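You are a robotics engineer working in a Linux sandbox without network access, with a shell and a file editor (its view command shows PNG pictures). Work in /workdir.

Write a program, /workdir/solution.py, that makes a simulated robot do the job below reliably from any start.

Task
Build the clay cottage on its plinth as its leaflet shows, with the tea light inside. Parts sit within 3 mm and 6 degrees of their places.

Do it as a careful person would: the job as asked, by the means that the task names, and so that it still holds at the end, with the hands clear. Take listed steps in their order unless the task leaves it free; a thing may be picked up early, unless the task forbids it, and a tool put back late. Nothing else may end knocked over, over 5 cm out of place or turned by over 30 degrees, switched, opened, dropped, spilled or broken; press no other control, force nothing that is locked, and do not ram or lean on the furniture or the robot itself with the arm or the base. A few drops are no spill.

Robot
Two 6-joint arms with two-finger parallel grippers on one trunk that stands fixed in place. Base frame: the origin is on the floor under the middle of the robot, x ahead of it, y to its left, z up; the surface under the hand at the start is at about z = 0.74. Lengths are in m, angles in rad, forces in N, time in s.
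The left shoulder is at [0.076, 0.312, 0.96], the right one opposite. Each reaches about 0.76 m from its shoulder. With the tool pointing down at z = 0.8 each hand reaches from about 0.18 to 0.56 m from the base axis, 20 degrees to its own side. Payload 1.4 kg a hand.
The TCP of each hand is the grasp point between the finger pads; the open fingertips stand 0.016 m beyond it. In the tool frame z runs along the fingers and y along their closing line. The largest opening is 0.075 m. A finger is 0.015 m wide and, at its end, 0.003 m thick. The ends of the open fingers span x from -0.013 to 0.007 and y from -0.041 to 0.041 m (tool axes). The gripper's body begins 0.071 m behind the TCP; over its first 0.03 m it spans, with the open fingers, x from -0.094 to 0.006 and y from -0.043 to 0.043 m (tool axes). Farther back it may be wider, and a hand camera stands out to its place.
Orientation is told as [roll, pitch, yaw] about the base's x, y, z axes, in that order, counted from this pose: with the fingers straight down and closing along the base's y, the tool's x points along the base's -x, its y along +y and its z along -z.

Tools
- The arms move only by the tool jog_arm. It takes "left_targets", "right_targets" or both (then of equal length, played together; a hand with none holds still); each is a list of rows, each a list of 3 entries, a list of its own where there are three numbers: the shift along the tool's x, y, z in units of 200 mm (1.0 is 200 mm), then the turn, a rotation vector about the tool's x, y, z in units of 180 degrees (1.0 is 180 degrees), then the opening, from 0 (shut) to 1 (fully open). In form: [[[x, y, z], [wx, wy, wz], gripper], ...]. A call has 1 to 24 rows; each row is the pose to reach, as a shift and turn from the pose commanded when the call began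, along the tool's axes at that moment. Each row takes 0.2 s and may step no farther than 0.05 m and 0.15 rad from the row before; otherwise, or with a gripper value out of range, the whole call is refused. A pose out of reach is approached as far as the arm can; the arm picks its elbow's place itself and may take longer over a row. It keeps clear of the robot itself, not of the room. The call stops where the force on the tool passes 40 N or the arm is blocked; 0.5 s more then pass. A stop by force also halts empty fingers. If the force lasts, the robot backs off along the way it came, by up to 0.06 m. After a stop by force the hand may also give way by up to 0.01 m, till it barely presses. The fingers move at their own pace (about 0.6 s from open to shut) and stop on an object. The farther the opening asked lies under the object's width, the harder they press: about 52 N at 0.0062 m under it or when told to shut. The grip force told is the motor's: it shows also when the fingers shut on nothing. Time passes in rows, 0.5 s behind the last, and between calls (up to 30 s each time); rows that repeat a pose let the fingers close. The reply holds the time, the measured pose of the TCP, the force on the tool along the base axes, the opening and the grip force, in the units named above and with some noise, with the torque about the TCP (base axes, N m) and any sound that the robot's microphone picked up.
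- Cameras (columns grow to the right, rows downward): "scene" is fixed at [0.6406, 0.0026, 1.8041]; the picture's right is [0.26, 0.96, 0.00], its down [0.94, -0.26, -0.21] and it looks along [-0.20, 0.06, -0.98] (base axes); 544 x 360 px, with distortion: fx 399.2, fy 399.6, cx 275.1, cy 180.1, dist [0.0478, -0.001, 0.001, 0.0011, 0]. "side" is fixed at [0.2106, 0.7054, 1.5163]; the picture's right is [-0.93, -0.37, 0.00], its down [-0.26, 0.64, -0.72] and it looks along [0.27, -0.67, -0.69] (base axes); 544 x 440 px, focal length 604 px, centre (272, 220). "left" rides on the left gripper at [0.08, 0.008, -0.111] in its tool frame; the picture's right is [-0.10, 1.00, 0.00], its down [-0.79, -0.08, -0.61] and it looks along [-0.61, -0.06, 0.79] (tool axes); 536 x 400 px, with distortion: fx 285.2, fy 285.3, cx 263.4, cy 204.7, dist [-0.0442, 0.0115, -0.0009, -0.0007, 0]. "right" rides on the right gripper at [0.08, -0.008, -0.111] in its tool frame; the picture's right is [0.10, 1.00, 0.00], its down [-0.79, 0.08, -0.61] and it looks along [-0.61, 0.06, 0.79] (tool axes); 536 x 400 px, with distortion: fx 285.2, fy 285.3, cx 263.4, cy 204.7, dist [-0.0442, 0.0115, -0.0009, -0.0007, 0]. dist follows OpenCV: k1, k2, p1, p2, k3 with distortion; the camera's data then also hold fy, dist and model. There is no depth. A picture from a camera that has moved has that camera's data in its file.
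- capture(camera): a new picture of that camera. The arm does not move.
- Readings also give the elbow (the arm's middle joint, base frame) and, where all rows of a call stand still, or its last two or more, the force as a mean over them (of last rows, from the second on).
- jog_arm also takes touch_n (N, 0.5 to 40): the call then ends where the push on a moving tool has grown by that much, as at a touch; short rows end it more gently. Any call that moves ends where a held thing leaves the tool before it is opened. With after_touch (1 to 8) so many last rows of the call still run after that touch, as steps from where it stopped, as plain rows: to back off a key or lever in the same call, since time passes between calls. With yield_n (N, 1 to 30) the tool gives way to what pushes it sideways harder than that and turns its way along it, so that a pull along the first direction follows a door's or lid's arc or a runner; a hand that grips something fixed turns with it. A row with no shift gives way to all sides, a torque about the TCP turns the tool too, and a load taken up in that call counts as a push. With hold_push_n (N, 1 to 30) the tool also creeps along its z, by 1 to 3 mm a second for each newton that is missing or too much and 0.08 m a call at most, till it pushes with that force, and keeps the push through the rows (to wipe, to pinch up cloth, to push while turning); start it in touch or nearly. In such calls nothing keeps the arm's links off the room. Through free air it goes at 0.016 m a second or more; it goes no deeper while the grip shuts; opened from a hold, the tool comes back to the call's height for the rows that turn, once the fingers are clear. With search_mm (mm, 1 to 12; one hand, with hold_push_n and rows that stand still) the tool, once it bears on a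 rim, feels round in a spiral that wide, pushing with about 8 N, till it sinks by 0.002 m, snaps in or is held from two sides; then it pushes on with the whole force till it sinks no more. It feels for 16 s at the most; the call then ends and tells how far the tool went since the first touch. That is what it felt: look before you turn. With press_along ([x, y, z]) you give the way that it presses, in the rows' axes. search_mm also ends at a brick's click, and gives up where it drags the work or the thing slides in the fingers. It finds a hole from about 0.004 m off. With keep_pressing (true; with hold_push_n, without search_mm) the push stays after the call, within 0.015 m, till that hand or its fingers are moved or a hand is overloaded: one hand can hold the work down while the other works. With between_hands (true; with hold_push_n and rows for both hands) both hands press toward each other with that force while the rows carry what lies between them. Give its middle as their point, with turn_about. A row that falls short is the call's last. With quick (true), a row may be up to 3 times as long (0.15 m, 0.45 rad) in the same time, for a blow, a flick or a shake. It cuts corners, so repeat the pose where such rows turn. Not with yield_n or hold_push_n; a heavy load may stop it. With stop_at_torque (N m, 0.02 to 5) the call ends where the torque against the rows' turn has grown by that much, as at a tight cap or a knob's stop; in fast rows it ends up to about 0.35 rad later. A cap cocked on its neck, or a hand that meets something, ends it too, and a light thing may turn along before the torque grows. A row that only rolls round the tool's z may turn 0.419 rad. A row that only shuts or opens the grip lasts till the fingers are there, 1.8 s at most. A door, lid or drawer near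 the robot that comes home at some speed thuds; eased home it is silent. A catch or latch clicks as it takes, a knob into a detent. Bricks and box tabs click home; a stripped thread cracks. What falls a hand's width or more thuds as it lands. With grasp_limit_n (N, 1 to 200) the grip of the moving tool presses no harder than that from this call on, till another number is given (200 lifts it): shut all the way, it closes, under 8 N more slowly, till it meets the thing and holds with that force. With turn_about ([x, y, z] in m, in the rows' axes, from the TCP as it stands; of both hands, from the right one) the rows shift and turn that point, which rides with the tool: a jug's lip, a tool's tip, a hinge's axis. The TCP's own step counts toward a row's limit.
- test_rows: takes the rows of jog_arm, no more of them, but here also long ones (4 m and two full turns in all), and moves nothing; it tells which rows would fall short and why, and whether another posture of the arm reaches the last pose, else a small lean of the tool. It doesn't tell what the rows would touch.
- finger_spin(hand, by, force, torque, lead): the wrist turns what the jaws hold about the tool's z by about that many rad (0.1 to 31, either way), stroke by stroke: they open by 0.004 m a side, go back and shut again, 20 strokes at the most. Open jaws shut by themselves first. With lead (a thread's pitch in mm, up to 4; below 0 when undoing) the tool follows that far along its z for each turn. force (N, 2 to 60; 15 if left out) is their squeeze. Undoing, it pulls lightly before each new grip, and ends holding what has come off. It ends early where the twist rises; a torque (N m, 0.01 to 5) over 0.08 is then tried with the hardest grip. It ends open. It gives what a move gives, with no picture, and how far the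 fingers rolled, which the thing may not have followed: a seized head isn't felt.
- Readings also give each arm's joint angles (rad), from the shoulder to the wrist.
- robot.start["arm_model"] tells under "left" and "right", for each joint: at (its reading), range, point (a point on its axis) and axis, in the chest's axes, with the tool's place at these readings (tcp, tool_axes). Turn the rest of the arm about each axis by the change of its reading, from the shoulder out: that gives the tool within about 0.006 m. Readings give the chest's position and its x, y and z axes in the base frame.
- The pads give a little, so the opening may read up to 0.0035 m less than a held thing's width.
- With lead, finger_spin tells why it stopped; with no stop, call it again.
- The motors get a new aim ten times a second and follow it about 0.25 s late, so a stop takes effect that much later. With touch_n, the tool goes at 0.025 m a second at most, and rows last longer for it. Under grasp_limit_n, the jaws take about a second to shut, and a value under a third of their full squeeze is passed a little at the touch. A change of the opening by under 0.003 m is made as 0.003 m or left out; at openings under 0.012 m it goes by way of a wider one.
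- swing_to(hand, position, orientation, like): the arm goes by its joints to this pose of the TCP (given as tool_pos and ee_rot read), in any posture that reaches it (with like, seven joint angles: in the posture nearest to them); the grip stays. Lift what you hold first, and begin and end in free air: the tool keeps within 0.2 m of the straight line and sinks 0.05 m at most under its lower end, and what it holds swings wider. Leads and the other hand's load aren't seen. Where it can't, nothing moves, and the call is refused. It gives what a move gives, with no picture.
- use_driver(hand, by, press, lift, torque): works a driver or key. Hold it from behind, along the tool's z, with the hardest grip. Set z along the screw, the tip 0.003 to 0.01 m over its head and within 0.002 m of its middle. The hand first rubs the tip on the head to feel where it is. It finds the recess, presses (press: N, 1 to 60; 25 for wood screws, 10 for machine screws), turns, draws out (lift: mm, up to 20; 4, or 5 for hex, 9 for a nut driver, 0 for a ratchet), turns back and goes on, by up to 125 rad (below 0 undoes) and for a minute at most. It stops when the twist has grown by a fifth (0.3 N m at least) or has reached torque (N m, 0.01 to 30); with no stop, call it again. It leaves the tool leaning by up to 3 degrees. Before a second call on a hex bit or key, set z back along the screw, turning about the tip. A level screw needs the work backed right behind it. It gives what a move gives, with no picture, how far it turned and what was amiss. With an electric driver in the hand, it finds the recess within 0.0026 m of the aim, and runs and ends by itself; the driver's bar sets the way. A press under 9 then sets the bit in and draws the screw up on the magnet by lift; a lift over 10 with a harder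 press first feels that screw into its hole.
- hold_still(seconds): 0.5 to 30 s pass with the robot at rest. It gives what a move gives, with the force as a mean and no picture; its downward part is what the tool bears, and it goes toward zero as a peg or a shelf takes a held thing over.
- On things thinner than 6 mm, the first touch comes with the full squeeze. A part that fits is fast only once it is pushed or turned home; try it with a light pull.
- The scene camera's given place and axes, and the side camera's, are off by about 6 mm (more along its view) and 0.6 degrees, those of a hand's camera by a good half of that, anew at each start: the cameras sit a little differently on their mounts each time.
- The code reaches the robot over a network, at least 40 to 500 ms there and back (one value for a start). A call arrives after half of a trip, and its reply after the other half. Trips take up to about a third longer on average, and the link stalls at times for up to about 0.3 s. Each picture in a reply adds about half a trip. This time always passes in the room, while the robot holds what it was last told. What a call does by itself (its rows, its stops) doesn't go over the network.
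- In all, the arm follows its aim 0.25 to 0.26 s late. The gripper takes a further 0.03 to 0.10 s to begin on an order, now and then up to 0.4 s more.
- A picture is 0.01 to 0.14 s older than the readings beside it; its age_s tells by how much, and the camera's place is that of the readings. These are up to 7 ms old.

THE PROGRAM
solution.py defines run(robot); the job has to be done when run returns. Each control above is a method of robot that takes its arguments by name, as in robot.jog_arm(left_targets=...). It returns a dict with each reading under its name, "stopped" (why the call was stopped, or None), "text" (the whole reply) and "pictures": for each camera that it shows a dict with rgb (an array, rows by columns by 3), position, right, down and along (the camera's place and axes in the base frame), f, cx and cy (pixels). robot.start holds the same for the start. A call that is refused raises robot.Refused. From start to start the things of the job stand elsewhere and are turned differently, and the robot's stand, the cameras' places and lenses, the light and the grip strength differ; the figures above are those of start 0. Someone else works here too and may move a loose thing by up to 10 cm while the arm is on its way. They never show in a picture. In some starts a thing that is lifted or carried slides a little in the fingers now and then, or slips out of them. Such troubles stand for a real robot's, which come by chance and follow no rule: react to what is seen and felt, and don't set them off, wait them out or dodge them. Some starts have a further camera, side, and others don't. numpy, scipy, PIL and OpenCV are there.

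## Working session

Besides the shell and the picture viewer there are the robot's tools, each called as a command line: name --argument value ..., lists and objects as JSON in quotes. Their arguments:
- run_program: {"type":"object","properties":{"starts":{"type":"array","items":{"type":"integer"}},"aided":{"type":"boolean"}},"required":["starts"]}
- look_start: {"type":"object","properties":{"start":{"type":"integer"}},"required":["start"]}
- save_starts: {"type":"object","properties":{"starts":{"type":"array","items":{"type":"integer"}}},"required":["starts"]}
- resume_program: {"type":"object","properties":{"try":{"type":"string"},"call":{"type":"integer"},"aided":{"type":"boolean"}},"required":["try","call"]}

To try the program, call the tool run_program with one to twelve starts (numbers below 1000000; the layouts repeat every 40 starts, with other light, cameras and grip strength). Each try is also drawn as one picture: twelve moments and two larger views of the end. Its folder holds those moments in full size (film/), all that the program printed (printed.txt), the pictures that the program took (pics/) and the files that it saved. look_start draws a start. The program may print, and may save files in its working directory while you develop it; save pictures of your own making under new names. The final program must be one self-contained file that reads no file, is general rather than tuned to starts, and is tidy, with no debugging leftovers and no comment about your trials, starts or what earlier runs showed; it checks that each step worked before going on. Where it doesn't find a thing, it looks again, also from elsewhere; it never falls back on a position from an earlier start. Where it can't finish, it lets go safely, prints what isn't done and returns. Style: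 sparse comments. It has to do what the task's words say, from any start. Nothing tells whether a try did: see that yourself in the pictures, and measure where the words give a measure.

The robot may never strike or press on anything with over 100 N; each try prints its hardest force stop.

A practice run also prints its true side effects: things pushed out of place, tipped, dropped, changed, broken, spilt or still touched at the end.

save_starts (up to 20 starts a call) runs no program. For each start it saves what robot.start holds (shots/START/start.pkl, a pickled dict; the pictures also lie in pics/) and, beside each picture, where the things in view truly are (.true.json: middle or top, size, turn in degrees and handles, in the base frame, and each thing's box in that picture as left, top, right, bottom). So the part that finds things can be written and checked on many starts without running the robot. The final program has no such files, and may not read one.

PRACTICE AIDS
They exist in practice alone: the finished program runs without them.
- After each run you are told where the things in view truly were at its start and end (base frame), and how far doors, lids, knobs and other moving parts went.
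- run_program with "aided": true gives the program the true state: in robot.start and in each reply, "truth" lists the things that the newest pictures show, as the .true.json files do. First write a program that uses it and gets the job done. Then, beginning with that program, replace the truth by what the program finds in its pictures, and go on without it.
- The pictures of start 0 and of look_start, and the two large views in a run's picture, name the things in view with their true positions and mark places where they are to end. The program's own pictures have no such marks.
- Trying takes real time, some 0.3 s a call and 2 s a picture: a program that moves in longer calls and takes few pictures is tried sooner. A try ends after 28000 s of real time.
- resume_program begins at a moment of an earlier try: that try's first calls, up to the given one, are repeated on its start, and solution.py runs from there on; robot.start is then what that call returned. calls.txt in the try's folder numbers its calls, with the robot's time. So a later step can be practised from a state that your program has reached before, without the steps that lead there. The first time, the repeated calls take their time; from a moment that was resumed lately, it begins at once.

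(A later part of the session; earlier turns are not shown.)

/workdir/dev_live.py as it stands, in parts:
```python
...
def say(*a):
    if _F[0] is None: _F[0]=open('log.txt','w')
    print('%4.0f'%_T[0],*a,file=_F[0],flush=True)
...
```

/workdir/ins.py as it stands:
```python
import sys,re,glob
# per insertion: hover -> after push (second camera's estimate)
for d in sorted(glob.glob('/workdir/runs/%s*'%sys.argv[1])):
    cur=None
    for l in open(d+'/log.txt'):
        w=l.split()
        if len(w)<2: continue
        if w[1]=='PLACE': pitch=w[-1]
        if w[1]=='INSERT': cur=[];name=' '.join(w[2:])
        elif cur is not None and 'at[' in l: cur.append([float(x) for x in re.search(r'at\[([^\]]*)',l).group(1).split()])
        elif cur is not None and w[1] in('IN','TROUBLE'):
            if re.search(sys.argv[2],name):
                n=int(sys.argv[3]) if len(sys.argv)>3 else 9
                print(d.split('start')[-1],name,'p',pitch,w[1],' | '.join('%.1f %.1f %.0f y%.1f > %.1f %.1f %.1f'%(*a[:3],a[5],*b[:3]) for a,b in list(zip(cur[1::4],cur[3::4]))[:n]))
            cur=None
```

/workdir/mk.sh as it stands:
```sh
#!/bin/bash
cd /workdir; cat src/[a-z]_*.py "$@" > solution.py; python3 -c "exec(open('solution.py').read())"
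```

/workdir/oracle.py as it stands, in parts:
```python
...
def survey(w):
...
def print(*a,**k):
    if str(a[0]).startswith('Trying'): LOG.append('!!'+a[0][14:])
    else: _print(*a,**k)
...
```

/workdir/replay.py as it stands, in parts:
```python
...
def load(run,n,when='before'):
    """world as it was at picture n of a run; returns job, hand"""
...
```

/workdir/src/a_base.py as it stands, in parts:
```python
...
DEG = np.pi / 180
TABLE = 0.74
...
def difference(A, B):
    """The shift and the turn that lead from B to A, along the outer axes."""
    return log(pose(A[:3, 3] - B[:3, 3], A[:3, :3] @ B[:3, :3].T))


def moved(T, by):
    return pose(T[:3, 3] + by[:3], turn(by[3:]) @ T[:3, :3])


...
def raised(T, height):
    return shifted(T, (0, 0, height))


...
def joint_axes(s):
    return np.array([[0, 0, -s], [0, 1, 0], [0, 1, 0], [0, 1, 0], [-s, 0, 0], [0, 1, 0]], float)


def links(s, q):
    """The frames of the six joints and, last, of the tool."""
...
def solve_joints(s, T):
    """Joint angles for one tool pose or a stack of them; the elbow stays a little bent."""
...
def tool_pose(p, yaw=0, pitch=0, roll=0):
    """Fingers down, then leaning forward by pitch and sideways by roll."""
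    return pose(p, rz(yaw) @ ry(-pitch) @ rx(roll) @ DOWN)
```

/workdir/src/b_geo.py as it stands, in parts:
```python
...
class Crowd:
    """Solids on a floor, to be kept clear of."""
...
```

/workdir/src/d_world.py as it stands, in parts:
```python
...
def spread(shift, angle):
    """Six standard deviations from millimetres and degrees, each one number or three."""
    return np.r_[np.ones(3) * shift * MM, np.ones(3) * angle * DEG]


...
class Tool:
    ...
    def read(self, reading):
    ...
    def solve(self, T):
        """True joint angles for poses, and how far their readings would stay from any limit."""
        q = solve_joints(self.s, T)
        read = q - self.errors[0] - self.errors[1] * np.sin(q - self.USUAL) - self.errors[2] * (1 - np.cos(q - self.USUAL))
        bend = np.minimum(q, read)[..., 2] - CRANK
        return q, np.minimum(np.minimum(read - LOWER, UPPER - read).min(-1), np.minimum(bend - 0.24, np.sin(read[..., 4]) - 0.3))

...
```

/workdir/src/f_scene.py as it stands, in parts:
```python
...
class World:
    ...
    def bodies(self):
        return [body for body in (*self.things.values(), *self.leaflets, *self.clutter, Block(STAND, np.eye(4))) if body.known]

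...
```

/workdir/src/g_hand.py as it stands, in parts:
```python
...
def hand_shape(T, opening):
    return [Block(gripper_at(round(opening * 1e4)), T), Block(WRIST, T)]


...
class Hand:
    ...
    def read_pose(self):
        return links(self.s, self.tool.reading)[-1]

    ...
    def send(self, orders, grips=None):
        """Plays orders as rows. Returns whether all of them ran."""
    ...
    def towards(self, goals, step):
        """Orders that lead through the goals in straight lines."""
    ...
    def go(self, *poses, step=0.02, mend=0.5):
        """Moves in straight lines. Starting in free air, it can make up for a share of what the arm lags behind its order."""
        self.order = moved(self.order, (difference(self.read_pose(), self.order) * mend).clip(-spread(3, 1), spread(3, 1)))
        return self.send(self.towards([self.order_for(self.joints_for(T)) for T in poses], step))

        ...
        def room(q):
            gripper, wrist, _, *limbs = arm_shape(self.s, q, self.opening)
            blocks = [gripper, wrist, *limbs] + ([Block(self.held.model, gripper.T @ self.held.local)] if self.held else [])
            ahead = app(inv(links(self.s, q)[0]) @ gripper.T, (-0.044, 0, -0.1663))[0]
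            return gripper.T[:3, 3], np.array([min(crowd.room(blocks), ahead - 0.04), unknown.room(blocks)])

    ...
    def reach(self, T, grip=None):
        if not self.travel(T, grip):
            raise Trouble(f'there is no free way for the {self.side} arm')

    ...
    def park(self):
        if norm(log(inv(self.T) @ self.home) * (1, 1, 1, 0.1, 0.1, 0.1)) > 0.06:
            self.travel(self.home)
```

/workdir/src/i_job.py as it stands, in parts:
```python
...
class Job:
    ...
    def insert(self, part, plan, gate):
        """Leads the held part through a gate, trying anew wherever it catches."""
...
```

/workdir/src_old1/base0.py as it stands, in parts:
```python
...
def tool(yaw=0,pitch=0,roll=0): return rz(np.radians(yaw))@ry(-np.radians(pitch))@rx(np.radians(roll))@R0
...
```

```bash
cd /workdir && grep -n "STRAIGHTEN\|straightened" runs/015_start*/log.txt | cut -c10-140 | head -60
```

```text
start11/log.txt:205: 560 STRAIGHTEN doorway gable [0.2 -0.9 -0.0 -7.3 -0.3 0.3]
start11/log.txt:213: 585   straightened True [-0.1 -0.9 -0.1 -7.3 -0.2 0.2]
start11/log.txt:217: 585 STRAIGHTEN doorway gable [-0.1 -0.9 -0.1 -7.3 -0.1 0.2]
start11/log.txt:225: 613   straightened True [0.0 -0.9 -0.0 -7.3 -0.1 0.1]
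start11/log.txt:229: 613 STRAIGHTEN doorway gable [0.1 -0.9 0.0 -7.3 -0.1 0.1]
start11/log.txt:237: 631   straightened True [-0.0 -0.2 -0.1 -2.1 -0.2 -0.0]
start11/log.txt:325: 837 STRAIGHTEN doorway gable [-0.1 -0.8 0.0 -7.5 0.1 0.1]
start11/log.txt:333: 857   straightened True [-0.3 0.1 -0.1 0.2 0.1 0.2]
start11/log.txt:546:1384 STRAIGHTEN roof 1 [0.3 2.6 -0.4 -0.3 1.5 0.7]
start11/log.txt:547:1384   straightened False [0.3 2.6 -0.4 -0.3 1.5 0.7]
start11/log.txt:581:1458 STRAIGHTEN roof 1 [0.3 2.7 -0.7 -0.5 0.1 0.3]
start11/log.txt:582:1458   straightened False [0.3 2.7 -0.7 -0.5 0.1 0.3]
start11/log.txt:593:1473 STRAIGHTEN roof 1 [0.3 2.6 -0.6 -0.5 0.2 0.3]
start11/log.txt:594:1473   straightened False [0.3 2.6 -0.6 -0.5 0.2 0.3]
start11/log.txt:605:1479 STRAIGHTEN roof 1 [0.4 2.6 -0.6 -0.5 0.2 0.4]
start11/log.txt:606:1479   straightened False [0.4 2.6 -0.6 -0.5 0.2 0.4]
start11/log.txt:617:1479 STRAIGHTEN roof 1 [0.5 2.5 -0.6 -0.5 0.2 0.4]
start11/log.txt:618:1479   straightened False [0.5 2.5 -0.6 -0.5 0.2 0.4]
start11/log.txt:629:1479 STRAIGHTEN roof 1 [0.5 2.5 -0.6 -0.5 0.2 0.4]
start11/log.txt:630:1479   straightened False [0.5 2.5 -0.6 -0.5 0.2 0.4]
start11/log.txt:641:1479 STRAIGHTEN roof 1 [0.6 2.5 -0.6 -0.5 0.2 0.4]
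start11/log.txt:642:1479   straightened False [0.6 2.5 -0.6 -0.5 0.2 0.4]
start28/log.txt:386:1108 STRAIGHTEN window gable [0.5 -0.4 0.1 -6.9 0.2 0.0]
start28/log.txt:394:1133   straightened True [0.4 -0.7 -0.0 -7.0 0.3 -0.2]
start28/log.txt:398:1133 STRAIGHTEN window gable [0.4 -0.7 -0.0 -7.0 0.3 -0.1]
start28/log.txt:406:1150   straightened True [0.4 -0.9 -0.1 -7.0 0.3 -0.2]
start6/log.txt:406:1100 STRAIGHTEN doorway gable [0.2 -0.8 0.0 -7.7 0.1 0.2]
start6/log.txt:414:1124   straightened True [0.0 -1.0 -0.2 -7.6 0.1 0.1]
start6/log.txt:418:1124 STRAIGHTEN doorway gable [-0.0 -1.0 -0.2 -7.6 0.1 0.1]
start6/log.txt:426:1156   straightened True [0.3 -0.9 -0.2 -7.5 0.0 0.1]
start6/log.txt:430:1156 STRAIGHTEN doorway gable [0.3 -0.9 -0.2 -7.5 -0.0 0.0]
start6/log.txt:438:1185   straightened True [0.2 -0.9 -0.2 -7.5 0.0 0.0]
start6/log.txt:442:1185 STRAIGHTEN doorway gable [0.1 -0.9 -0.2 -7.5 0.1 0.0]
start6/log.txt:450:1216   straightened True [-0.1 0.2 -0.2 -2.9 0.2 -0.1]
start6/log.txt:487:1298 STRAIGHTEN doorway gable [0.3 -0.7 -0.0 -7.5 -0.0 0.3]
start6/log.txt:495:1327   straightened True [0.3 -0.1 0.0 -0.0 0.1 0.1]
```

```bash
cd /workdir && cat src/c_kit.py
```

```text
# ---------------------------------------------------------------- the robot and the kit

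DARK, LAWN, WHITE, WOOD, TILE, BLUE, BROWN, FIR, LIME, STONE, FLAME, CREAM, CLOTH = range(13)


def gripper():
    rows = [(-68, -92, 4, 25), (-51, -92, 4, 24.5), (-47.4, -64.3, 4.18, 22.25), (-12.1, -28.55, 0.57, 7.5), (14.3, -5.75, -0.11, 2.79)]
    model = Model()
    for s in 1, -1:
        model.loft([(box(far, 6.05, s * (inner + 37.5), s * (outer + 37.5)), z) for z, far, inner, outer in rows], DARK)
    model.prism(box(-94, 6, -36, 36), -100, -60, DARK).done(2)
    model.skin = model.skin[(model.skin[:, 2] > -0.03) | (np.arange(len(model.skin)) % 3 == 0)]
    return model


@functools.lru_cache(maxsize=None)
def gripper_at(opening):
    """The fingers at an opening, which is given in tenths of a millimetre."""
    model = copy.copy(GRIPPER)
    shift = (FULL_OPENING - opening * MM / 10) / 2
    for name in 'verts', 'points', 'skin':
        points = getattr(GRIPPER, name).copy()
        points[:, 1] -= np.sign(points[:, 1]) * (np.abs(points[:, 1]) > 0.037) * shift
        setattr(model, name, points)
    sides = [np.sign(GRIPPER.verts[solid, 1].sum().round(6)) for solid in GRIPPER.solids]
    model.hulls = [planes + np.outer(planes[:, 1], (0, 0, 0, side * shift)) for planes, side in zip(GRIPPER.hulls, sides)]
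    return model


def blocks(*sides, model=None):
    model = model or Model()
    for x0, x1, y0, y1, z0, z1 in sides:
        model.prism(box(x0, x1, y0, y1), z0, z1, DARK)
    return model.done(100, 14)


def plinth():
    pockets = [(slot(0, 12, 76.8, 74), 8, slot(0, 12, 59.2, 56.4), [(circle(0, 12, 19.6, 32), 5)]),
               (slot(-16.5, -39.5, 7.8, 22.8), 8), (slot(66, -38, 52.8, 7.8), 8),
               (circle(-80, 34, 4.4, 14), 10), (circle(80, 27, 4.4, 14), 10)]
    model = Model().prism(rounded(108, 68, 40, 6), -14, 0, LAWN, pockets=pockets)
    for x, y in (4, -40.3), (9, -56.3):
        model.prism(circle(x, y, 8.25, 20, 0.73), -0.1, 0.15, WHITE)
    return model.done(2.5, 12)


def board(hx, hy, sockets):
    return Model().prism(rounded(hx, hy, 6, 3), -14.5, 0, WOOD, pockets=[(socket, 9) for socket in sockets]).done(3, 12)


def panes(z, size, bar):
    return [slot(a * (size + bar) / 2, z + b * (size + bar) / 2, size, size) for a in (-1, 1) for b in (-1, 1)]


def gable(holes):
    outline = mirrored([(38, 0), (38, 45), (46, 48), (52.4, 56), (47.6, 59.3), (44.3, 55), (0, 86)])
    return Model().plate(outline, 8, WHITE, holes).done()


def fence():
    top = [(x + dx, z) for x in (22, 11, 0, -11, -22) for dx, z in [(4, 24.7), (4, 30), (0, 34), (-4, 30), (-4, 24.7)]]
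    return Model().plate([(-26, 0), (26, 0)] + top, 7, BROWN, [slot(x, 16, 3, 9) for x in (-16.5, -5.5, 5.5, 16.5)]).done()


def roof():
    model = Model().prism(box(-24.2, 24.2, -44, 44), 1, 8.2, TILE).prism(box(-17, 13, -26, 26), 0, 1, TILE)
    return model.plate([(-15.1, 8.2), (11.8, 8.2), (3.8, 22.4)], 20, WHITE).done()


def ridge():
    model = Model().prism(rounded(11, 44, 2.5, 2), 9, 21.2, TILE, pockets=[(circle(0, 0, 3.3, 14), 8)])
    return model.prism(box(-2.9, 2.9, -26.4, 26.4), 0, 9, TILE).done()


def on_peg(radius, length, mat):
    return Model().lathe([(radius - 1, 0), (radius, 1.2), (radius, length)], mat, 12)


GRIPPER = gripper()
WRIST = blocks((-96, 7, -48, 48, -100, -66), (-100, -8, -40, 40, -210, -100), (-8, 76, -14, 14, -128, -110),
               model=Model().plate([(69, -117), (88, -104), (99, -118), (82, -133)], 50, DARK))
LIMBS = {1: blocks((-40, 40, -45, 45, -40, 300)), 2: blocks((-95, 30, -40, 40, -35, 270)), 3: blocks((-35, 35, -42, 42, -35, 100))}
STAND = blocks((-100, 130, -420, 420, 800, 900), (0, 120, 240, 360, 900, 1030), (0, 120, -360, -240, 900, 1030))

MODELS = {
    'plinth': plinth(),
    'slotted board': board(98, 73, [slot(52 * a, y, length, 9.4) for a in (-1, 1) for y, length in [(55, 79), (0, 59)]]
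                           + [slot(-52, -55, 55, 8.4), slot(52, -55, 25, 8.4)]),
    'peg board': board(95, 50, [slot(-66.7, 0, 8.4, 56), circle(-19.5, 0, 3.6, 12), circle(25, 0, 4.5, 12), circle(70, 0, 4.5, 12)]),
    'tea light': Model().lathe([(19, 0), (19, 16.5)], CREAM, 32).lathe([(1.5, 16.5), (4.3, 25.4), (0.6, 35.6)], FLAME, 10).done(),
    'doorway gable': gable([[(-10.3, 10), (10.3, 10)] + arc(0, 38.9, 10.3, 0, 180, 8), circle(0, 64.8, 5.5, 14)]),
    'window gable': gable(panes(40.3, 11.8, 3)),
    'wall': Model().plate(box(-28, 28, 0, 55), 8, WHITE, panes(32.5, 10, 2.5)).done(),
    'fence': fence(),
    'door': Model().plate([(-11, 0), (11, 0)] + arc(0, 34, 11, 0, 180, 10), 7, BLUE, [circle(0, 34, 3.4, 12)]).done(),
    'roof': roof(),
    'ridge': ridge(),
    'chimney': on_peg(3.1, 8.2, STONE).lathe([(8.6, 8.2), (8.6, 27)], STONE).lathe([(9.5, 27), (9.5, 32)], TILE, holes=[circle(0, 0, 5.1)]).done(),
    'poplar': on_peg(4, 16, BROWN).lathe([(7, 16), (12, 23), (12.4, 45), (11.3, 52), (8.7, 62), (2.8, 72)], FIR).done(),
    'round tree': on_peg(4, 13.5, BROWN).lathe([(10, 13.5), (15.8, 20), (16.2, 31.5), (15.3, 36.7), (6.4, 44)], LIME, 24).done(),
}

# Where the boards hold their parts.
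STORE = {
    'slotted board': {'doorway gable': spot(-52, 55, -9), 'window gable': spot(52, 55, -9), 'wall 1': spot(-52, 0, -9),
                      'wall 2': spot(52, 0, -9), 'fence': spot(-52, -55, -9), 'door': spot(52, -55, -9)},
    'peg board': {'ridge': spot(-66.6, 0, -9), 'chimney': spot(-19.5, 0, -8), 'poplar': spot(25, 0, -10.5), 'round tree': spot(70, 0, -10)},
}

# The leaflet's steps, with each part's possible places on the plinth.
SLOPE = spot(0, 0, 78) @ pose(R=ry(35 * DEG)) @ spot(29.8, 0, -1)
PLACES = {
    'tea light': [spot(0, 12, -5)],
    'doorway gable': [spot(0, -20.6, -8)],
    'window gable': [spot(0, 44.6, -8)],
    'wall': [spot(x, 12, -8, 90) for x in (-34, 34)],
    'fence': [spot(66, -38, -8)],
    'door': [spot(-16.5, -39.5, -8, 90)],
    'roof': [spot(0, 12, 0, yaw) @ SLOPE for yaw in (0, 180)],
    'ridge': [spot(0, 12, 71.8)],
    'chimney': [spot(0, 12, 84.8)],
    'poplar': [spot(-80, 34, -10)],
    'round tree': [spot(80, 27, -10)],
}
STEPS = [('tea light',), ('doorway gable', 'window gable'), ('wall 1', 'wall 2'), ('fence', 'door'),
         ('roof 1', 'roof 2'), ('ridge',), ('chimney',), ('poplar', 'round tree')]
PARTS = [name for step in STEPS for name in step]
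PLATES = 'doorway gable', 'window gable', 'wall', 'fence', 'door'
ROUND = 'tea light', 'chimney', 'poplar', 'round tree'
```

```bash
cd /workdir && sed -n 406,452p runs/015_start6/log.txt | cut -c1-170; sed -n 386,412p runs/015_start28/log.txt | cut -c1-170
```

```text
1100 STRAIGHTEN doorway gable [0.2 -0.8 0.0 -7.7 0.1 0.2]
1111   #323 L at[0.2 -0.8 -0.0 -7.6 0.1 0.2]  PL:477/0.89/1.00 gD:271/0.79/0.97
1113   #324 L at[0.2 -0.8 -0.1 -7.6 0.1 0.2]  PL:473/0.89/0.99 gD:273/0.81/0.97
1115   #325 L at[0.1 -0.9 -0.1 -7.6 0.1 0.2]  PL:436/0.89/0.99 gD:244/0.77/0.97 chi:132/0.55/0.41
1117   #326 L at[0.1 -1.0 -0.2 -7.6 0.1 0.2]  PL:370/0.84/0.99 gD:198/0.72/0.97
1123 LOCATE doorway gable True
1124   #327 L at[0.0 -1.0 -0.2 -7.6 0.1 0.1]  PL:539/0.90/1.00 gD:310/0.82/0.97 r2:174/0.52/0.93
1124   found doorway gable [416.  40. 745.] 91
1124   straightened True [0.0 -1.0 -0.2 -7.6 0.1 0.1]
1124 LOCATE doorway gable True
1124   #328 L at[-0.0 -1.0 -0.2 -7.6 0.1 0.1]  PL:542/0.90/0.99 gD:309/0.83/0.96 r2:179/0.50/0.92
1124   found doorway gable [416.  40. 745.] 91
1124 STRAIGHTEN doorway gable [-0.0 -1.0 -0.2 -7.6 0.1 0.1]
1141   #329 R at[0.1 -1.0 -0.2 -7.6 0.1 0.1]  PL:468/0.96/1.00 gD:183/0.96/0.99
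1142   #330 R at[0.1 -0.9 -0.2 -7.6 0.1 0.1]  PL:465/0.95/1.00 gD:229/0.94/0.99
1144   #331 R at[0.1 -0.9 -0.2 -7.6 0.1 0.1]  PL:451/0.96/1.00 gD:207/0.93/0.99
1146   #332 R at[0.2 -0.8 -0.2 -7.5 0.0 0.1]  PL:440/0.96/1.00 gD:181/0.81/0.92
1153 LOCATE doorway gable True
1156   #333 R at[0.3 -0.9 -0.2 -7.5 0.0 0.1]  PL:598/0.93/1.00 gD:289/0.90/0.93
1156   found doorway gable [416.  40. 745.] 91
1156   straightened True [0.3 -0.9 -0.2 -7.5 0.0 0.1]
1156 LOCATE doorway gable True
1156   #334 R at[0.3 -0.9 -0.2 -7.5 -0.0 0.0]  PL:598/0.93/1.00 gD:290/0.90/0.94 r1:145/0.54/0.92
1156   found doorway gable [416.  40. 745.] 91
1156 STRAIGHTEN doorway gable [0.3 -0.9 -0.2 -7.5 -0.0 0.0]
1171   #335 L at[0.3 -0.9 -0.2 -7.5 0.0 0.0]  PL:511/0.89/1.00 gD:254/0.81/0.98
1172   #336 L at[0.3 -0.9 -0.2 -7.5 0.0 0.0]  PL:511/0.91/1.00 gD:245/0.81/0.98
1174   #337 L at[0.2 -0.9 -0.2 -7.5 0.0 0.0]  PL:467/0.87/0.99 gD:222/0.83/0.98
1176   #338 L at[0.2 -0.9 -0.3 -7.4 0.0 0.0]  PL:389/0.90/1.00 gD:187/0.82/0.98 r1:128/0.53/0.92
1182 LOCATE doorway gable True
1185   #339 L at[0.2 -0.9 -0.2 -7.5 0.0 0.0]  PL:422/0.76/1.00 gD:241/0.82/0.97
1185   found doorway gable [416.  40. 745.] 91
1185   straightened True [0.2 -0.9 -0.2 -7.5 0.0 0.0]
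1185 LOCATE doorway gable True
1185   #340 L at[0.1 -0.9 -0.2 -7.5 0.1 0.0]  PL:422/0.76/1.00 gD:245/0.79/0.97
1185   found doorway gable [416.  40. 745.] 91
1185 STRAIGHTEN doorway gable [0.1 -0.9 -0.2 -7.5 0.1 0.0]
1203   #341 R at[0.2 -0.9 -0.2 -7.4 0.1 -0.0]  PL:411/0.95/0.99 gD:229/0.90/0.98
1205   #342 R at[0.3 -0.8 -0.2 -7.4 0.0 -0.0]  PL:400/0.96/1.00 gD:222/0.88/0.97
1206   #343 R at[0.3 -0.8 -0.2 -7.4 0.0 -0.0]  PL:394/0.94/1.00 gD:218/0.89/0.96
1208   #344 R at[0.4 -0.8 -0.2 -7.4 0.0 0.0]  PL:384/0.93/1.00 gD:198/0.85/0.85
1215 LOCATE doorway gable True
1216   #345 R at[-0.1 0.2 -0.2 -2.9 0.2 -0.1]  PL:555/0.92/1.00 gD:313/0.85/0.98 MOVED gD[-0.5 0.9 0.2 4.4 0.2 -0.0]
1216   found doorway gable [415.  39. 745.] 91
1216   straightened True [-0.1 0.2 -0.2 -2.9 0.2 -0.1]
1222   #346 R   PL:530/0.99/1.00 SB:285/0.94/1.00 w1:213/0.53/0.58
1222 GRASP wall 1 left cost 2.0 pitch 23 [443. 339. 745.] take [12. -0. 52.]
1108 STRAIGHTEN window gable [0.5 -0.4 0.1 -6.9 0.2 0.0]
1110   #290 L at[0.5 -0.6 0.0 -7.0 0.2 -0.1]  PL:291/0.83/1.00 gW:246/0.94/0.99
1112   #291 L at[0.5 -0.6 0.0 -7.0 0.2 -0.1]  PL:275/0.87/1.00 gW:243/0.92/1.00
1113   #292 L at[0.4 -0.7 -0.0 -7.0 0.3 -0.2]  PL:267/0.94/1.00 gW:239/0.91/1.00
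1115   #293 L at[0.4 -0.8 -0.1 -7.0 0.3 -0.2]  PL:254/0.90/1.00 gW:196/0.89/1.00
1120 LOCATE window gable True
1133   #294 L at[0.4 -0.7 -0.0 -7.0 0.3 -0.2]  PL:240/0.84/0.99 gW:320/0.83/0.99
1133   found window gable [417.  13. 745.] -17
1133   straightened True [0.4 -0.7 -0.0 -7.0 0.3 -0.2]
1133 LOCATE window gable True
1133   #295 L at[0.4 -0.7 -0.0 -7.0 0.3 -0.1]  PL:242/0.85/0.99 gW:324/0.85/0.99
1133   found window gable [417.  13. 745.] -17
1133 STRAIGHTEN window gable [0.4 -0.7 -0.0 -7.0 0.3 -0.1]
1137   #296 L at[0.4 -0.7 -0.0 -7.0 0.3 -0.1]  PL:386/0.90/1.00 gW:205/0.88/1.00
1138   #297 L at[0.4 -0.8 -0.0 -7.0 0.3 -0.1]  PL:394/0.89/1.00 gW:211/0.91/1.00
1140   #298 L at[0.4 -0.8 -0.1 -7.0 0.3 -0.2]  PL:376/0.93/1.00 gW:196/0.91/1.00
1141   #299 L at[0.4 -0.9 -0.1 -7.0 0.3 -0.2]  PL:361/0.91/1.00 gW:165/0.86/1.00
1147 LOCATE window gable True
1150   #300 L at[0.4 -0.9 -0.1 -7.0 0.3 -0.2]  PL:445/0.92/1.00 gW:272/0.90/1.00
1150   found window gable [417.  13. 745.] -17
1150   straightened True [0.4 -0.9 -0.1 -7.0 0.3 -0.2]
1157 END real 2335 cpu 329 ['window gable', 'fence', 'door', 'roof 1', 'roof 2', 'ridge', 'chimney', 'poplar', 'round tree']
```

```bash
cd /workdir
cat > exp_ctl.py <<'EOF'
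def _run2(robot):
    j=Job(robot);w=j.world
    for h in j.hands: h.park()
    w.survey();rng=w.rng;D=[]
    for hand,pitch in (j.hands[0],5),(j.hands[0],30):
        best=None
        for k in range(2000):
            x,y=rng.uniform((0.3,-0.1),(0.52,0.45));T=tool_pose((x,y,TABLE+0.02),np.arctan2(y-0.3,x-0.06)+(pitch<10)*0.6,pitch*DEG)
            r=Crowd(w.bodies(),0).room(hand_shape(T,0.03))
            if hand.tool.solve(T)[1]>0.15 and (best is None or r>best[0]): best=r,T
        T=best[1];say('spot',T[:3,3]*1e3,best[0])
        hand.reach(raised(T,0.1),0.03);hand.go(raised(T,0.03),mend=0)
        base=hand.order
        def mv(by):
            O=moved(base,np.array(by)*spread(1,1));hand.send(hand.towards([O],0.006)+[O]*4);r=robot.last
            D.append(dict(s=hand.s,O=O,q=hand.tool.reading,F=r['left_ft_force'],M=r['left_wrist_torque'],p=r['left_tool_pos']))
            return difference(hand.read_pose(),base)[:3]*1e3
        z=0
        while True:
            z-=5;d=mv([0,0,z,0,0,0])
            if d[2]>z+6: break
        top=d[2]
        for k in range(30): mv([*rng.uniform(-9,9,2),top-rng.uniform(8,16),*rng.uniform(-3,3,3)])
        mv([0,0,top+10,0,0,0]);mv([0,0,top+70,0,0,0])
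    pickle.dump(D,open('ctl.pkl','wb'))
_run=_run2
_J[0]=type('J',(),dict(parts=[]))
Job.__init__=_init
EOF
./mk.sh dev_live.py exp_ctl.py; python3 -c "
import json,glob
for f in glob.glob('shots/0/pics/*scene*.true.json'):
    d=json.load(open(f))
    for t in (d if isinstance(d,list) else d.get('things',d)): print({k:v for k,v in t.items() if k!='box'})
" | cut -c1-220 | head -20
```

```text
{'name': 'cottage plinth', 'centre': [0.441, 0.046, 0.747], 'size': [0.215, 0.136, 0.014], 'yaw': -8.0, 'tilt': 0, 'foot_top_z': [0.74, 0.754]}
{'name': 'doorway gable', 'centre': [0.599, 0.304, 0.789], 'size': [0.105, 0.008, 0.086], 'yaw': -88.0, 'tilt': 0, 'foot_top_z': [0.746, 0.833]}
{'name': 'window gable', 'centre': [0.601, 0.199, 0.789], 'size': [0.105, 0.008, 0.086], 'yaw': -88.0, 'tilt': 0, 'foot_top_z': [0.746, 0.832]}
{'name': 'side wall', 'centre': [0.544, 0.302, 0.773], 'size': [0.056, 0.008, 0.055], 'yaw': -88.0, 'tilt': 0, 'foot_top_z': [0.746, 0.801]}
{'name': 'side wall', 'centre': [0.547, 0.198, 0.773], 'size': [0.056, 0.008, 0.055], 'yaw': -88.0, 'tilt': 0, 'foot_top_z': [0.746, 0.801]}
{'name': 'clay door', 'centre': [0.492, 0.196, 0.768], 'size': [0.022, 0.007, 0.045], 'yaw': -88.0, 'tilt': 0, 'foot_top_z': [0.746, 0.791]}
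{'name': 'clay fence', 'centre': [0.489, 0.3, 0.763], 'size': [0.052, 0.007, 0.034], 'yaw': -88.0, 'tilt': 0, 'foot_top_z': [0.746, 0.78]}
{'name': 'roof half', 'centre': [0.644, -0.097, 0.752], 'size': [0.049, 0.088, 0.023], 'yaw': -143.0, 'tilt': 0, 'foot_top_z': [0.74, 0.763]}
{'name': 'roof half', 'centre': [0.652, -0.275, 0.752], 'size': [0.049, 0.088, 0.023], 'yaw': -162.0, 'tilt': 0, 'foot_top_z': [0.74, 0.763]}
{'name': 'roof ridge', 'centre': [0.483, -0.181, 0.756], 'size': [0.022, 0.088, 0.021], 'yaw': -94.0, 'tilt': 0, 'foot_top_z': [0.746, 0.767]}
{'name': 'chimney', 'centre': [0.479, -0.228, 0.763], 'size': [0.019, 0.019, 0.032], 'yaw': -94.0, 'tilt': 0, 'foot_top_z': [0.747, 0.779]}
{'name': 'poplar tree', 'centre': [0.476, -0.273, 0.78], 'size': [0.025, 0.025, 0.072], 'yaw': -94.0, 'tilt': 0, 'foot_top_z': [0.744, 0.816]}
{'name': 'round tree', 'centre': [0.472, -0.318, 0.766], 'size': [0.033, 0.033, 0.044], 'yaw': -94.0, 'tilt': 0, 'foot_top_z': [0.744, 0.788]}
{'name': 'battery tea light', 'centre': [0.671, 0.309, 0.758], 'size': [0.038, 0.038, 0.036], 'yaw': -79.0, 'tilt': 0, 'foot_top_z': [0.74, 0.776]}
{'name': 'peg board', 'centre': [0.478, -0.248, 0.747], 'size': [0.19, 0.1, 0.015], 'yaw': -94.0, 'tilt': 0, 'foot_top_z': [0.74, 0.755]}
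{'name': 'slotted board', 'centre': [0.545, 0.25, 0.747], 'size': [0.196, 0.146, 0.015], 'yaw': -88.0, 'tilt': 0, 'foot_top_z': [0.74, 0.755]}
```

run_program --starts '[4]'

```text
start 4: the program ran to its end; ended at 132 s after 60 calls; force stops 1, the hardest at 43 N; side effects: none; picture: runs/018_start4/film.png
truly, at the start (base frame, m): cottage plinth middle [0.431, 0.072, 0.747], turned 100.0 degrees; doorway gable middle [0.532, 0.369, 0.789], turned -92.0 degrees; window gable middle [0.528, 0.265, 0.789], turned -92.0 degrees; side wall middle [0.477, 0.371, 0.773], turned -92.0 degrees; side wall middle [0.473, 0.267, 0.773], turned -92.0 degrees; clay door middle [0.418, 0.269, 0.768], turned -92.0 degrees; clay fence middle [0.423, 0.373, 0.763], turned -92.0 degrees; roof half middle [0.299, 0.012, 0.752], turned -178.0 degrees; roof half middle [0.593, -0.165, 0.752], turned -17.0 degrees; roof ridge middle [0.408, -0.125, 0.756], turned -113.0 degrees; chimney middle [0.39, -0.169, 0.763], turned -113.0 degrees; poplar tree middle [0.373, -0.21, 0.78], turned -113.0 degrees; round tree middle [0.355, -0.252, 0.766], turned -113.0 degrees; battery tea light middle [0.313, 0.243, 0.758], turned -27.0 degrees; peg board middle [0.382, -0.187, 0.747], turned -113.0 degrees; slotted board middle [0.475, 0.319, 0.747], turned -92.0 degrees
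truly, at the end (base frame, m): cottage plinth middle [0.431, 0.072, 0.747], turned 100.0 degrees; doorway gable middle [0.532, 0.369, 0.789], turned -92.0 degrees; window gable middle [0.528, 0.265, 0.789], turned -92.0 degrees; side wall middle [0.477, 0.371, 0.773], turned -92.0 degrees; side wall middle [0.473, 0.267, 0.773], turned -92.0 degrees; clay door middle [0.418, 0.269, 0.768], turned -92.0 degrees; clay fence middle [0.423, 0.373, 0.763], turned -92.0 degrees; roof half middle [0.299, 0.012, 0.752], turned -178.0 degrees; roof half middle [0.593, -0.165, 0.752], turned -17.0 degrees; roof ridge middle [0.408, -0.125, 0.756], turned -113.0 degrees; chimney middle [0.39, -0.169, 0.763], turned -113.0 degrees; poplar tree middle [0.373, -0.21, 0.78], turned -113.0 degrees; round tree middle [0.355, -0.252, 0.766], turned -113.0 degrees; battery tea light middle [0.313, 0.243, 0.758], turned -27.0 degrees; slotted board middle [0.475, 0.319, 0.747], turned -92.0 degrees; clock movement middle [0.392, -0.461, 0.774], turned -98.0 degrees
rray(by)*spread(1,1));hand.send(hand.towards([O],0.006)+[O]*4);r=robot.last
                                           ~~~~~~~~~^^^^^^^^^^^^^^^^^^^^^^^^^^^^^^^
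  File "solution.py", line 1355, in send
    raise Trouble(f'the {self.side} arm was stopped')
<run_path>.Trouble: the left arm was stopped
```

```bash
cd /workdir && head -5 runs/018_start4/log.txt | cut -c1-250 && sed -i "s/p=r\['left_tool_pos'\]))/p=r['left_tool_pos']));pickle.dump(D,open('ctl.pkl','wb'))/; s/top-rng.uniform(8,16)/top-rng.uniform(6,11)/; s/rng.uniform(-9,9,2)/rng.uniform(-7,7,2)/; s/rng.uniform(-3,3,3)/rng.uniform(-2.5,2.5,3)/" exp_ctl.py && ./mk.sh dev_live.py exp_ctl.py
```

```text
   9 spot [317.  437.4 760. ] 0.034
 106 spot [316.8 362.5 760. ] 0.034
 131 TEXT None ["left hand out of reach, approached as far as the arm can: row 2 (row 2: the arm would meet the robot's body; short by 0.004 m and 0.0 rad)", "left joints allow a turn about the tool's z of: [0.0, -2.269]"]
 132 TEXT stopped in row 3 (left hand): the force on the tool passed its limit at 43 N (the readings are from after the stop); the commanded pose is now the measured one ["left joints allow a turn about the tool's z of: [2.094, -2.094]", 'stops so fa
 132 Traceback (most recent call last):
```

run_program --starts '[4]'

```text
start 4: the program ran to its end; ended at 151 s after 70 calls; force stops 1, the hardest at 44 N; side effects: none; picture: runs/019_start4/film.png
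truly, at the start (base frame, m): cottage plinth middle [0.431, 0.072, 0.747], turned 100.0 degrees; doorway gable middle [0.532, 0.369, 0.789], turned -92.0 degrees; window gable middle [0.528, 0.265, 0.789], turned -92.0 degrees; side wall middle [0.477, 0.371, 0.773], turned -92.0 degrees; side wall middle [0.473, 0.267, 0.773], turned -92.0 degrees; clay door middle [0.418, 0.269, 0.768], turned -92.0 degrees; clay fence middle [0.423, 0.373, 0.763], turned -92.0 degrees; roof half middle [0.299, 0.012, 0.752], turned -178.0 degrees; roof half middle [0.593, -0.165, 0.752], turned -17.0 degrees; roof ridge middle [0.408, -0.125, 0.756], turned -113.0 degrees; chimney middle [0.39, -0.169, 0.763], turned -113.0 degrees; poplar tree middle [0.373, -0.21, 0.78], turned -113.0 degrees; round tree middle [0.355, -0.252, 0.766], turned -113.0 degrees; battery tea light middle [0.313, 0.243, 0.758], turned -27.0 degrees; peg board middle [0.382, -0.187, 0.747], turned -113.0 degrees; slotted board middle [0.475, 0.319, 0.747], turned -92.0 degrees
truly, at the end (base frame, m): cottage plinth middle [0.431, 0.072, 0.747], turned 100.0 degrees; doorway gable middle [0.532, 0.369, 0.789], turned -92.0 degrees; window gable middle [0.528, 0.265, 0.789], turned -92.0 degrees; side wall middle [0.477, 0.371, 0.773], turned -92.0 degrees; side wall middle [0.473, 0.267, 0.773], turned -92.0 degrees; clay door middle [0.418, 0.269, 0.768], turned -92.0 degrees; clay fence middle [0.423, 0.373, 0.763], turned -92.0 degrees; roof half middle [0.299, 0.012, 0.752], turned -178.0 degrees; roof half middle [0.593, -0.165, 0.752], turned -17.0 degrees; roof ridge middle [0.408, -0.125, 0.756], turned -113.0 degrees; chimney middle [0.39, -0.169, 0.763], turned -113.0 degrees; poplar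 tree middle [0.373, -0.21, 0.78], turned -113.0 degrees; round tree middle [0.355, -0.252, 0.766], turned -113.0 degrees; battery tea light middle [0.313, 0.243, 0.758], turned -27.0 degrees; slotted board middle [0.475, 0.319, 0.747], turned -92.0 degrees; clock movement middle [0.392, -0.461, 0.774], turned -98.0 degrees
rray(by)*spread(1,1));hand.send(hand.towards([O],0.006)+[O]*4);r=robot.last
                                           ~~~~~~~~~^^^^^^^^^^^^^^^^^^^^^^^^^^^^^^^
  File "solution.py", line 1355, in send
    raise Trouble(f'the {self.side} arm was stopped')
<run_path>.Trouble: the left arm was stopped
```

```bash
cd /workdir && grep -c TEXT runs/019_start4/log.txt; cat > /tmp/k.py <<'EOF'
import sys;sys.path.insert(0,'/workdir')
import pickle,numpy as np
src=open('/workdir/src/a_base.py').read();exec(src)
np.set_printoptions(precision=2,suppress=True,linewidth=200)
D=pickle.load(open('/workdir/runs/019_start4/ctl.pkl','rb'));print(len(D))
X=[];Y=[]
for d in D:
    s=d['s'];q=d['q'];qc=solve_joints(s,d['O']);*F,T=links(s,q)
    ax=np.array([f[:3,:3]@a for f,a in zip(F,joint_axes(s))])
    tau=np.array([a@(np.cross(T[:3,3]-f[:3,3],d['F'])+d['M']) for f,a in zip(F,ax)])
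    X.append(qc-q);Y.append(-tau)
X=np.array(X);Y=np.array(Y)
for sl in slice(0,40),slice(40,60):
  for j in range(6):
    k,c=np.polyfit(X[sl,j],Y[sl,j],1);print(j+1,'K %.1f c %.2f res %.3f range %.0f mrad'%(k,c,np.std(Y[sl,j]-k*X[sl,j]-c),np.ptp(X[sl,j])*1e3))
EOF
python3 /tmp/k.py
```

```text
1
61
1 K 53.6 c -0.03 res 0.183 range 17 mrad
2 K 70.2 c 0.21 res 0.538 range 45 mrad
3 K 64.8 c 0.11 res 0.328 range 29 mrad
4 K 8.9 c -0.05 res 0.227 range 60 mrad
5 K 9.2 c -0.01 res 0.123 range 43 mrad
6 K 5.5 c 0.00 res 0.042 range 29 mrad
1 K 15.5 c 0.04 res 0.304 range 28 mrad
2 K 83.9 c -0.05 res 0.451 range 83 mrad
3 K -14.1 c -0.32 res 0.508 range 38 mrad
4 K 10.7 c 0.05 res 0.196 range 89 mrad
5 K 2.8 c 0.00 res 0.131 range 28 mrad
6 K 5.4 c 0.01 res 0.046 range 35 mrad
```

```bash
cd /workdir && python3 ins.py 015 'wall.* 65' 3 | cut -c1-170; python3 ins.py 015 'roof|ridge|chim|pop|round' 4 | cut -c1-200; grep -h "DONE" runs/015_start{10,39,11}/log.txt
```

```text
1 wall 1 65 p 29 IN 3.8 4.7 74 y-0.4 > 0.0 -3.8 41.4
1 wall 2 65 p 29 IN 1.1 1.8 65 y0.1 > -0.9 -3.6 48.5
10 wall 1 65 p 30 IN -7.7 0.9 77 y1.9 > 1.3 -1.9 46.3
10 wall 2 65 p 30 IN 3.5 -0.3 73 y-0.4 > -1.9 -0.6 41.8
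11 wall 1 65 p 30 IN -2.9 -3.2 65 y-0.2 > 1.6 1.5 47.7
11 wall 2 65 p 30 IN 1.2 -0.1 71 y-0.3 > -1.0 0.3 43.8
11 wall 2 65 p 29 IN 3.7 -0.3 73 y0.0 > 0.5 -0.7 43.8
28 wall 2 65 p 30 IN -4.6 0.9 72 y-0.2 > 1.1 -2.2 39.4
28 wall 1 65 p 30 IN -4.9 3.8 67 y-0.5 > 2.3 -0.9 45.8
28 wall 1 65 p 31 IN -1.8 2.6 69 y0.3 > 2.1 -1.9 47.5
39 wall 1 65 p 30 IN -3.1 0.3 71 y-0.4 > -0.5 -2.6 41.2
39 wall 2 65 p 30 IN 3.7 -1.8 67 y-0.1 > -4.1 1.8 44.7
6 wall 2 65 p 29 IN -0.9 -1.3 68 y-0.3 > 0.3 2.3 47.8
6 wall 2 65 p 29 IN -1.6 -1.8 69 y0.1 > -0.6 2.5 48.2
6 wall 2 65 p 29 IN -1.9 0.5 68 y0.0 > 0.3 2.9 48.2
6 wall 2 65 p 29 IN -2.1 -1.4 69 y0.3 > 0.7 3.4 47.4
6 wall 2 65 p 29 IN -1.6 -0.4 70 y0.1 > -0.2 2.6 48.1
6 wall 1 65 p 22 IN 0.0 -1.1 64 y-0.1 > 1.8 3.1 46.3
1 roof 2 0 p 50 IN -2.6 1.6 5 y0.1 > -1.7 0.6 0.5
1 roof 1 0 p 30 TROUBLE 
1 roof 1 0 p 30 TROUBLE 
1 roof 1 0 p 31 TROUBLE 
1 roof 1 0 p 32 TROUBLE 
10 roof 1 0 p 17 IN -2.5 0.4 4 y-0.6 > 0.3 -0.3 0.5
10 roof 2 0 p 3 IN 2.0 0.2 6 y0.5 > 2.2 0.2 5.4 | 1.7 0.4 5 y0.5 > 2.0 0.4 5.3 | 1.7 0.6 5 y0.2 > 1.7 0.5 5.2 | -6.9 0.3 1 y0.2 > -5.6 -0.3 -0.3
10 ridge 9 p 8 IN -1.2 0.1 11 y-0.1 > -0.6 0.9 -0.2
10 chimney 8 p 15 TROUBLE 0.1 0.1 8 y0.4 > -0.6 -1.7 -1.0
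10 chimney 8 p 15 IN -1.2 -1.4 14 y-0.1 > 0.1 -0.1 -0.9
10 poplar 10 p 0 IN -0.2 0.2 13 y0.1 > 1.3 0.0 2.5 | 0.4 0.4 9 y-0.1 > 0.7 -0.3 2.4
10 round tree 10 p 8 IN 1.7 -0.4 15 y-0.0 > 1.8 0.1 2.1
11 roof 1 0 p 28 IN 0.2 2.5 7 y-0.0 > 0.2 1.5 4.5 | 0.2 0.7 5 y-0.1 > -0.3 3.0 4.2 | -0.2 0.7 4 y-0.0 > -0.1 4.3 4.4 | 0.0 1.1 4 y-0.0 > 0.1 2.1 4.1
11 roof 2 0 p 30 IN 
11 roof 2 0 p 20 IN -0.5 -2.1 4 y0.3 > -1.5 -2.2 -0.3
11 ridge 9 p 7 IN 0.8 0.2 10 y-0.3 > 0.3 -0.3 -0.7
11 chimney 8 p 15 IN 1.1 0.8 11 y0.0 > -0.9 -0.0 -1.2
39 roof 1 0 p 53 TROUBLE 
39 roof 1 0 p 53 IN 
39 roof 1 0 p 17 IN 3.3 -0.5 6 y0.1 > 3.6 -0.7 5.6 | -4.3 -0.1 2 y0.2 > 0.3 -0.8 1.2
39 roof 2 0 p 18 IN -0.2 1.3 6 y-0.1 > 1.1 1.1 5.4 | -3.5 -1.7 2 y-0.0 > -0.3 -0.3 0.1
39 ridge 9 p 7 IN 0.9 -0.9 10 y-0.3 > -0.0 1.1 -0.5
39 chimney 8 p 7 IN 0.2 -2.8 9 y-0.1 > -3.3 -1.9 6.7 | -1.9 -0.2 11 y0.1 > -1.8 -0.2 -1.0
39 round tree 10 p 8 IN -0.6 -0.5 14 y0.1 > -0.7 -0.4 2.3
39 poplar 10 p 0 IN -1.0 0.8 11 y-0.2 > 1.1 -0.4 2.0
6 roof 2 0 p 28 IN -0.1 1.4 5 y0.3 > 0.2 1.4 4.4 | 0.3 0.8 4 y-0.0 > 0.6 0.7 4.7 | -4.4 0.4 3 y-0.2 > -5.4 1.2 -0.7
6 roof 1 0 p 23 TROUBLE 
6 roof 1 0 p 24 TROUBLE 
6 roof 1 0 p 24 TROUBLE 
6 roof 1 0 p 25 TROUBLE 
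6 roof 1 0 p 25 TROUBLE 
6 roof 1 0 p 25 TROUBLE 
6 roof 1 0 p 25 TROUBLE 
6 roof 1 0 p 26 TROUBLE 
6 roof 1 0 p 32 TROUBLE 
6 roof 1 0 p 27 TROUBLE 
6 roof 1 0 p 27 TROUBLE 
6 roof 1 0 p 27 TROUBLE 
 224 DONE tea light [-37.6 -234.3 -8.3 0.1 -0.3 -7.4] False
 392 DONE tea light [0.1 0.1 0.2 0.2 -0.2 -0.0] True
 533 DONE doorway gable [0.3 0.3 -0.0 -0.1 0.1 -0.0] True
 658 DONE window gable [0.4 -0.5 -0.0 -0.5 0.1 -0.5] True
 771 DONE wall 1 [-0.4 -0.1 -0.3 0.3 -0.2 0.2] True
 837 DONE wall 2 [0.2 -0.4 -0.1 -0.1 0.1 -0.3] True
 935 DONE fence [0.0 0.3 -0.2 0.7 0.2 0.3] True
1031 DONE door [-0.3 0.2 -0.1 -0.3 -0.1 0.1] True
1110 DONE roof 1 [0.5 -0.3 -0.1 -0.2 0.2 -0.1] True
1250 DONE roof 2 [-0.2 -0.7 -0.3 0.0 0.4 0.1] True
1314 DONE ridge [-0.7 0.7 -0.4 -0.0 0.3 0.4] True
1420 DONE chimney [0.2 0.0 -1.0 -0.3 -0.1 0.2] True
1498 DONE poplar [-0.0 -0.0 0.5 -0.1 -0.2 -0.0] True
1551 DONE round tree [-0.2 0.0 0.4 -0.1 -0.1 0.0] True
 227 DONE tea light [0.5 0.1 0.2 -0.3 0.1 -0.2] True
 362 DONE doorway gable [0.3 0.0 -0.1 -0.1 0.1 0.3] True
 432 DONE window gable [0.4 0.2 -0.0 -0.0 0.1 0.3] True
 533 DONE wall 1 [0.3 0.2 -0.2 0.0 0.1 -0.1] True
 682 DONE wall 2 [0.0 0.1 -0.2 -0.2 -0.0 -0.4] True
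 742 DONE door [0.1 0.1 -0.0 0.0 0.0 -0.1] True
 859 DONE fence [-0.0 0.3 -0.1 0.7 0.1 0.1] True
1009 DONE roof 1 [-52.5 171.8 -125.3 10.5 -33.7 -31.5] False
1076 DONE roof 1 [0.3 -0.8 0.2 -0.3 0.8 0.0] True
1135 DONE roof 2 [-0.3 -0.0 -0.3 0.1 0.6 0.3] True
1179 DONE ridge [0.4 1.4 -0.5 0.2 -0.5 -0.2] True
1241 DONE chimney [-1.6 -0.2 -0.9 0.2 0.2 0.1] True
1302 DONE round tree [0.4 -0.1 0.4 0.1 0.1 0.0] True
1346 DONE poplar [-0.3 -0.3 0.4 0.4 -0.3 0.1] True
 231 DONE tea light [0.3 -0.1 0.1 -0.1 0.1 0.1] True
 302 DONE doorway gable [-0.2 0.1 -0.2 -0.1 -0.0 -0.1] True
 454 DONE window gable [-0.0 0.2 0.1 0.2 0.2 0.3] True
 552 DONE wall 1 [-0.6 -0.2 -0.1 -0.2 -0.4 -0.0] True
 823 DONE wall 2 [0.3 0.2 -0.2 -0.2 0.2 -0.2] True
 955 DONE fence [0.3 -0.1 -0.1 -0.2 -0.0 0.0] True
1031 DONE door [-0.1 0.1 -0.2 -0.2 -0.0 -0.1] True
1104 DONE roof 1 [-0.4 2.1 -0.5 -0.1 1.1 0.7] True
1223 DONE roof 2 [-143.6 -10.2 -186.7 16.7 -30.5 -52.7] False
1327 DONE roof 2 [-0.3 -2.2 -0.4 -0.3 1.0 0.6] True
1376 DONE ridge [0.4 -0.5 -0.5 0.0 0.1 0.3] True
1448 DONE chimney [-0.5 0.1 -0.9 -0.1 0.6 0.0] True
```

```bash
cd /workdir && cat > exp_ctl.py <<'EOF'
def _run2(robot):
    j=Job(robot);w=j.world
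    for h in j.hands: h.park()
    w.survey();rng=w.rng;D=[]
    d=np.array([3,8,7,6,5,4])*1e-3
    for hand,x,pitch in (j.hands[0],0.42,8),(j.hands[1],0.5,30):
        T=tool_pose((x,0.15*hand.s,TABLE+0.13),0.5,pitch*DEG);hand.reach(T,0.03);base=hand.order
        for k in range(130):
            goal=moved(base,rng.uniform(-1,1,6)*spread((6,6,14),2)) if k%3==0 else raised(goal,-0.006) if k%3==1 else goal
            q0=hand.tool.reading;q=solve_joints(hand.s,goal);c=(0,1,0.7,1.0)[k//3%4]
            qc=q+c*d*((q-q0)/(0.3*d)).clip(-1,1)
            hand.send(hand.towards([links(hand.s,qc)[-1]],0.008))
            D.append(dict(s=hand.s,k=k,c=c,goal=goal,q0=q0,q=q,qc=qc,q1=hand.tool.reading));pickle.dump(D,open('ctl.pkl','wb'))
        hand.park()
_run=_run2
_J[0]=type('J',(),dict(parts=[]))
Job.__init__=_init
EOF
./mk.sh dev_live.py exp_ctl.py
```

```text
(no output)
```

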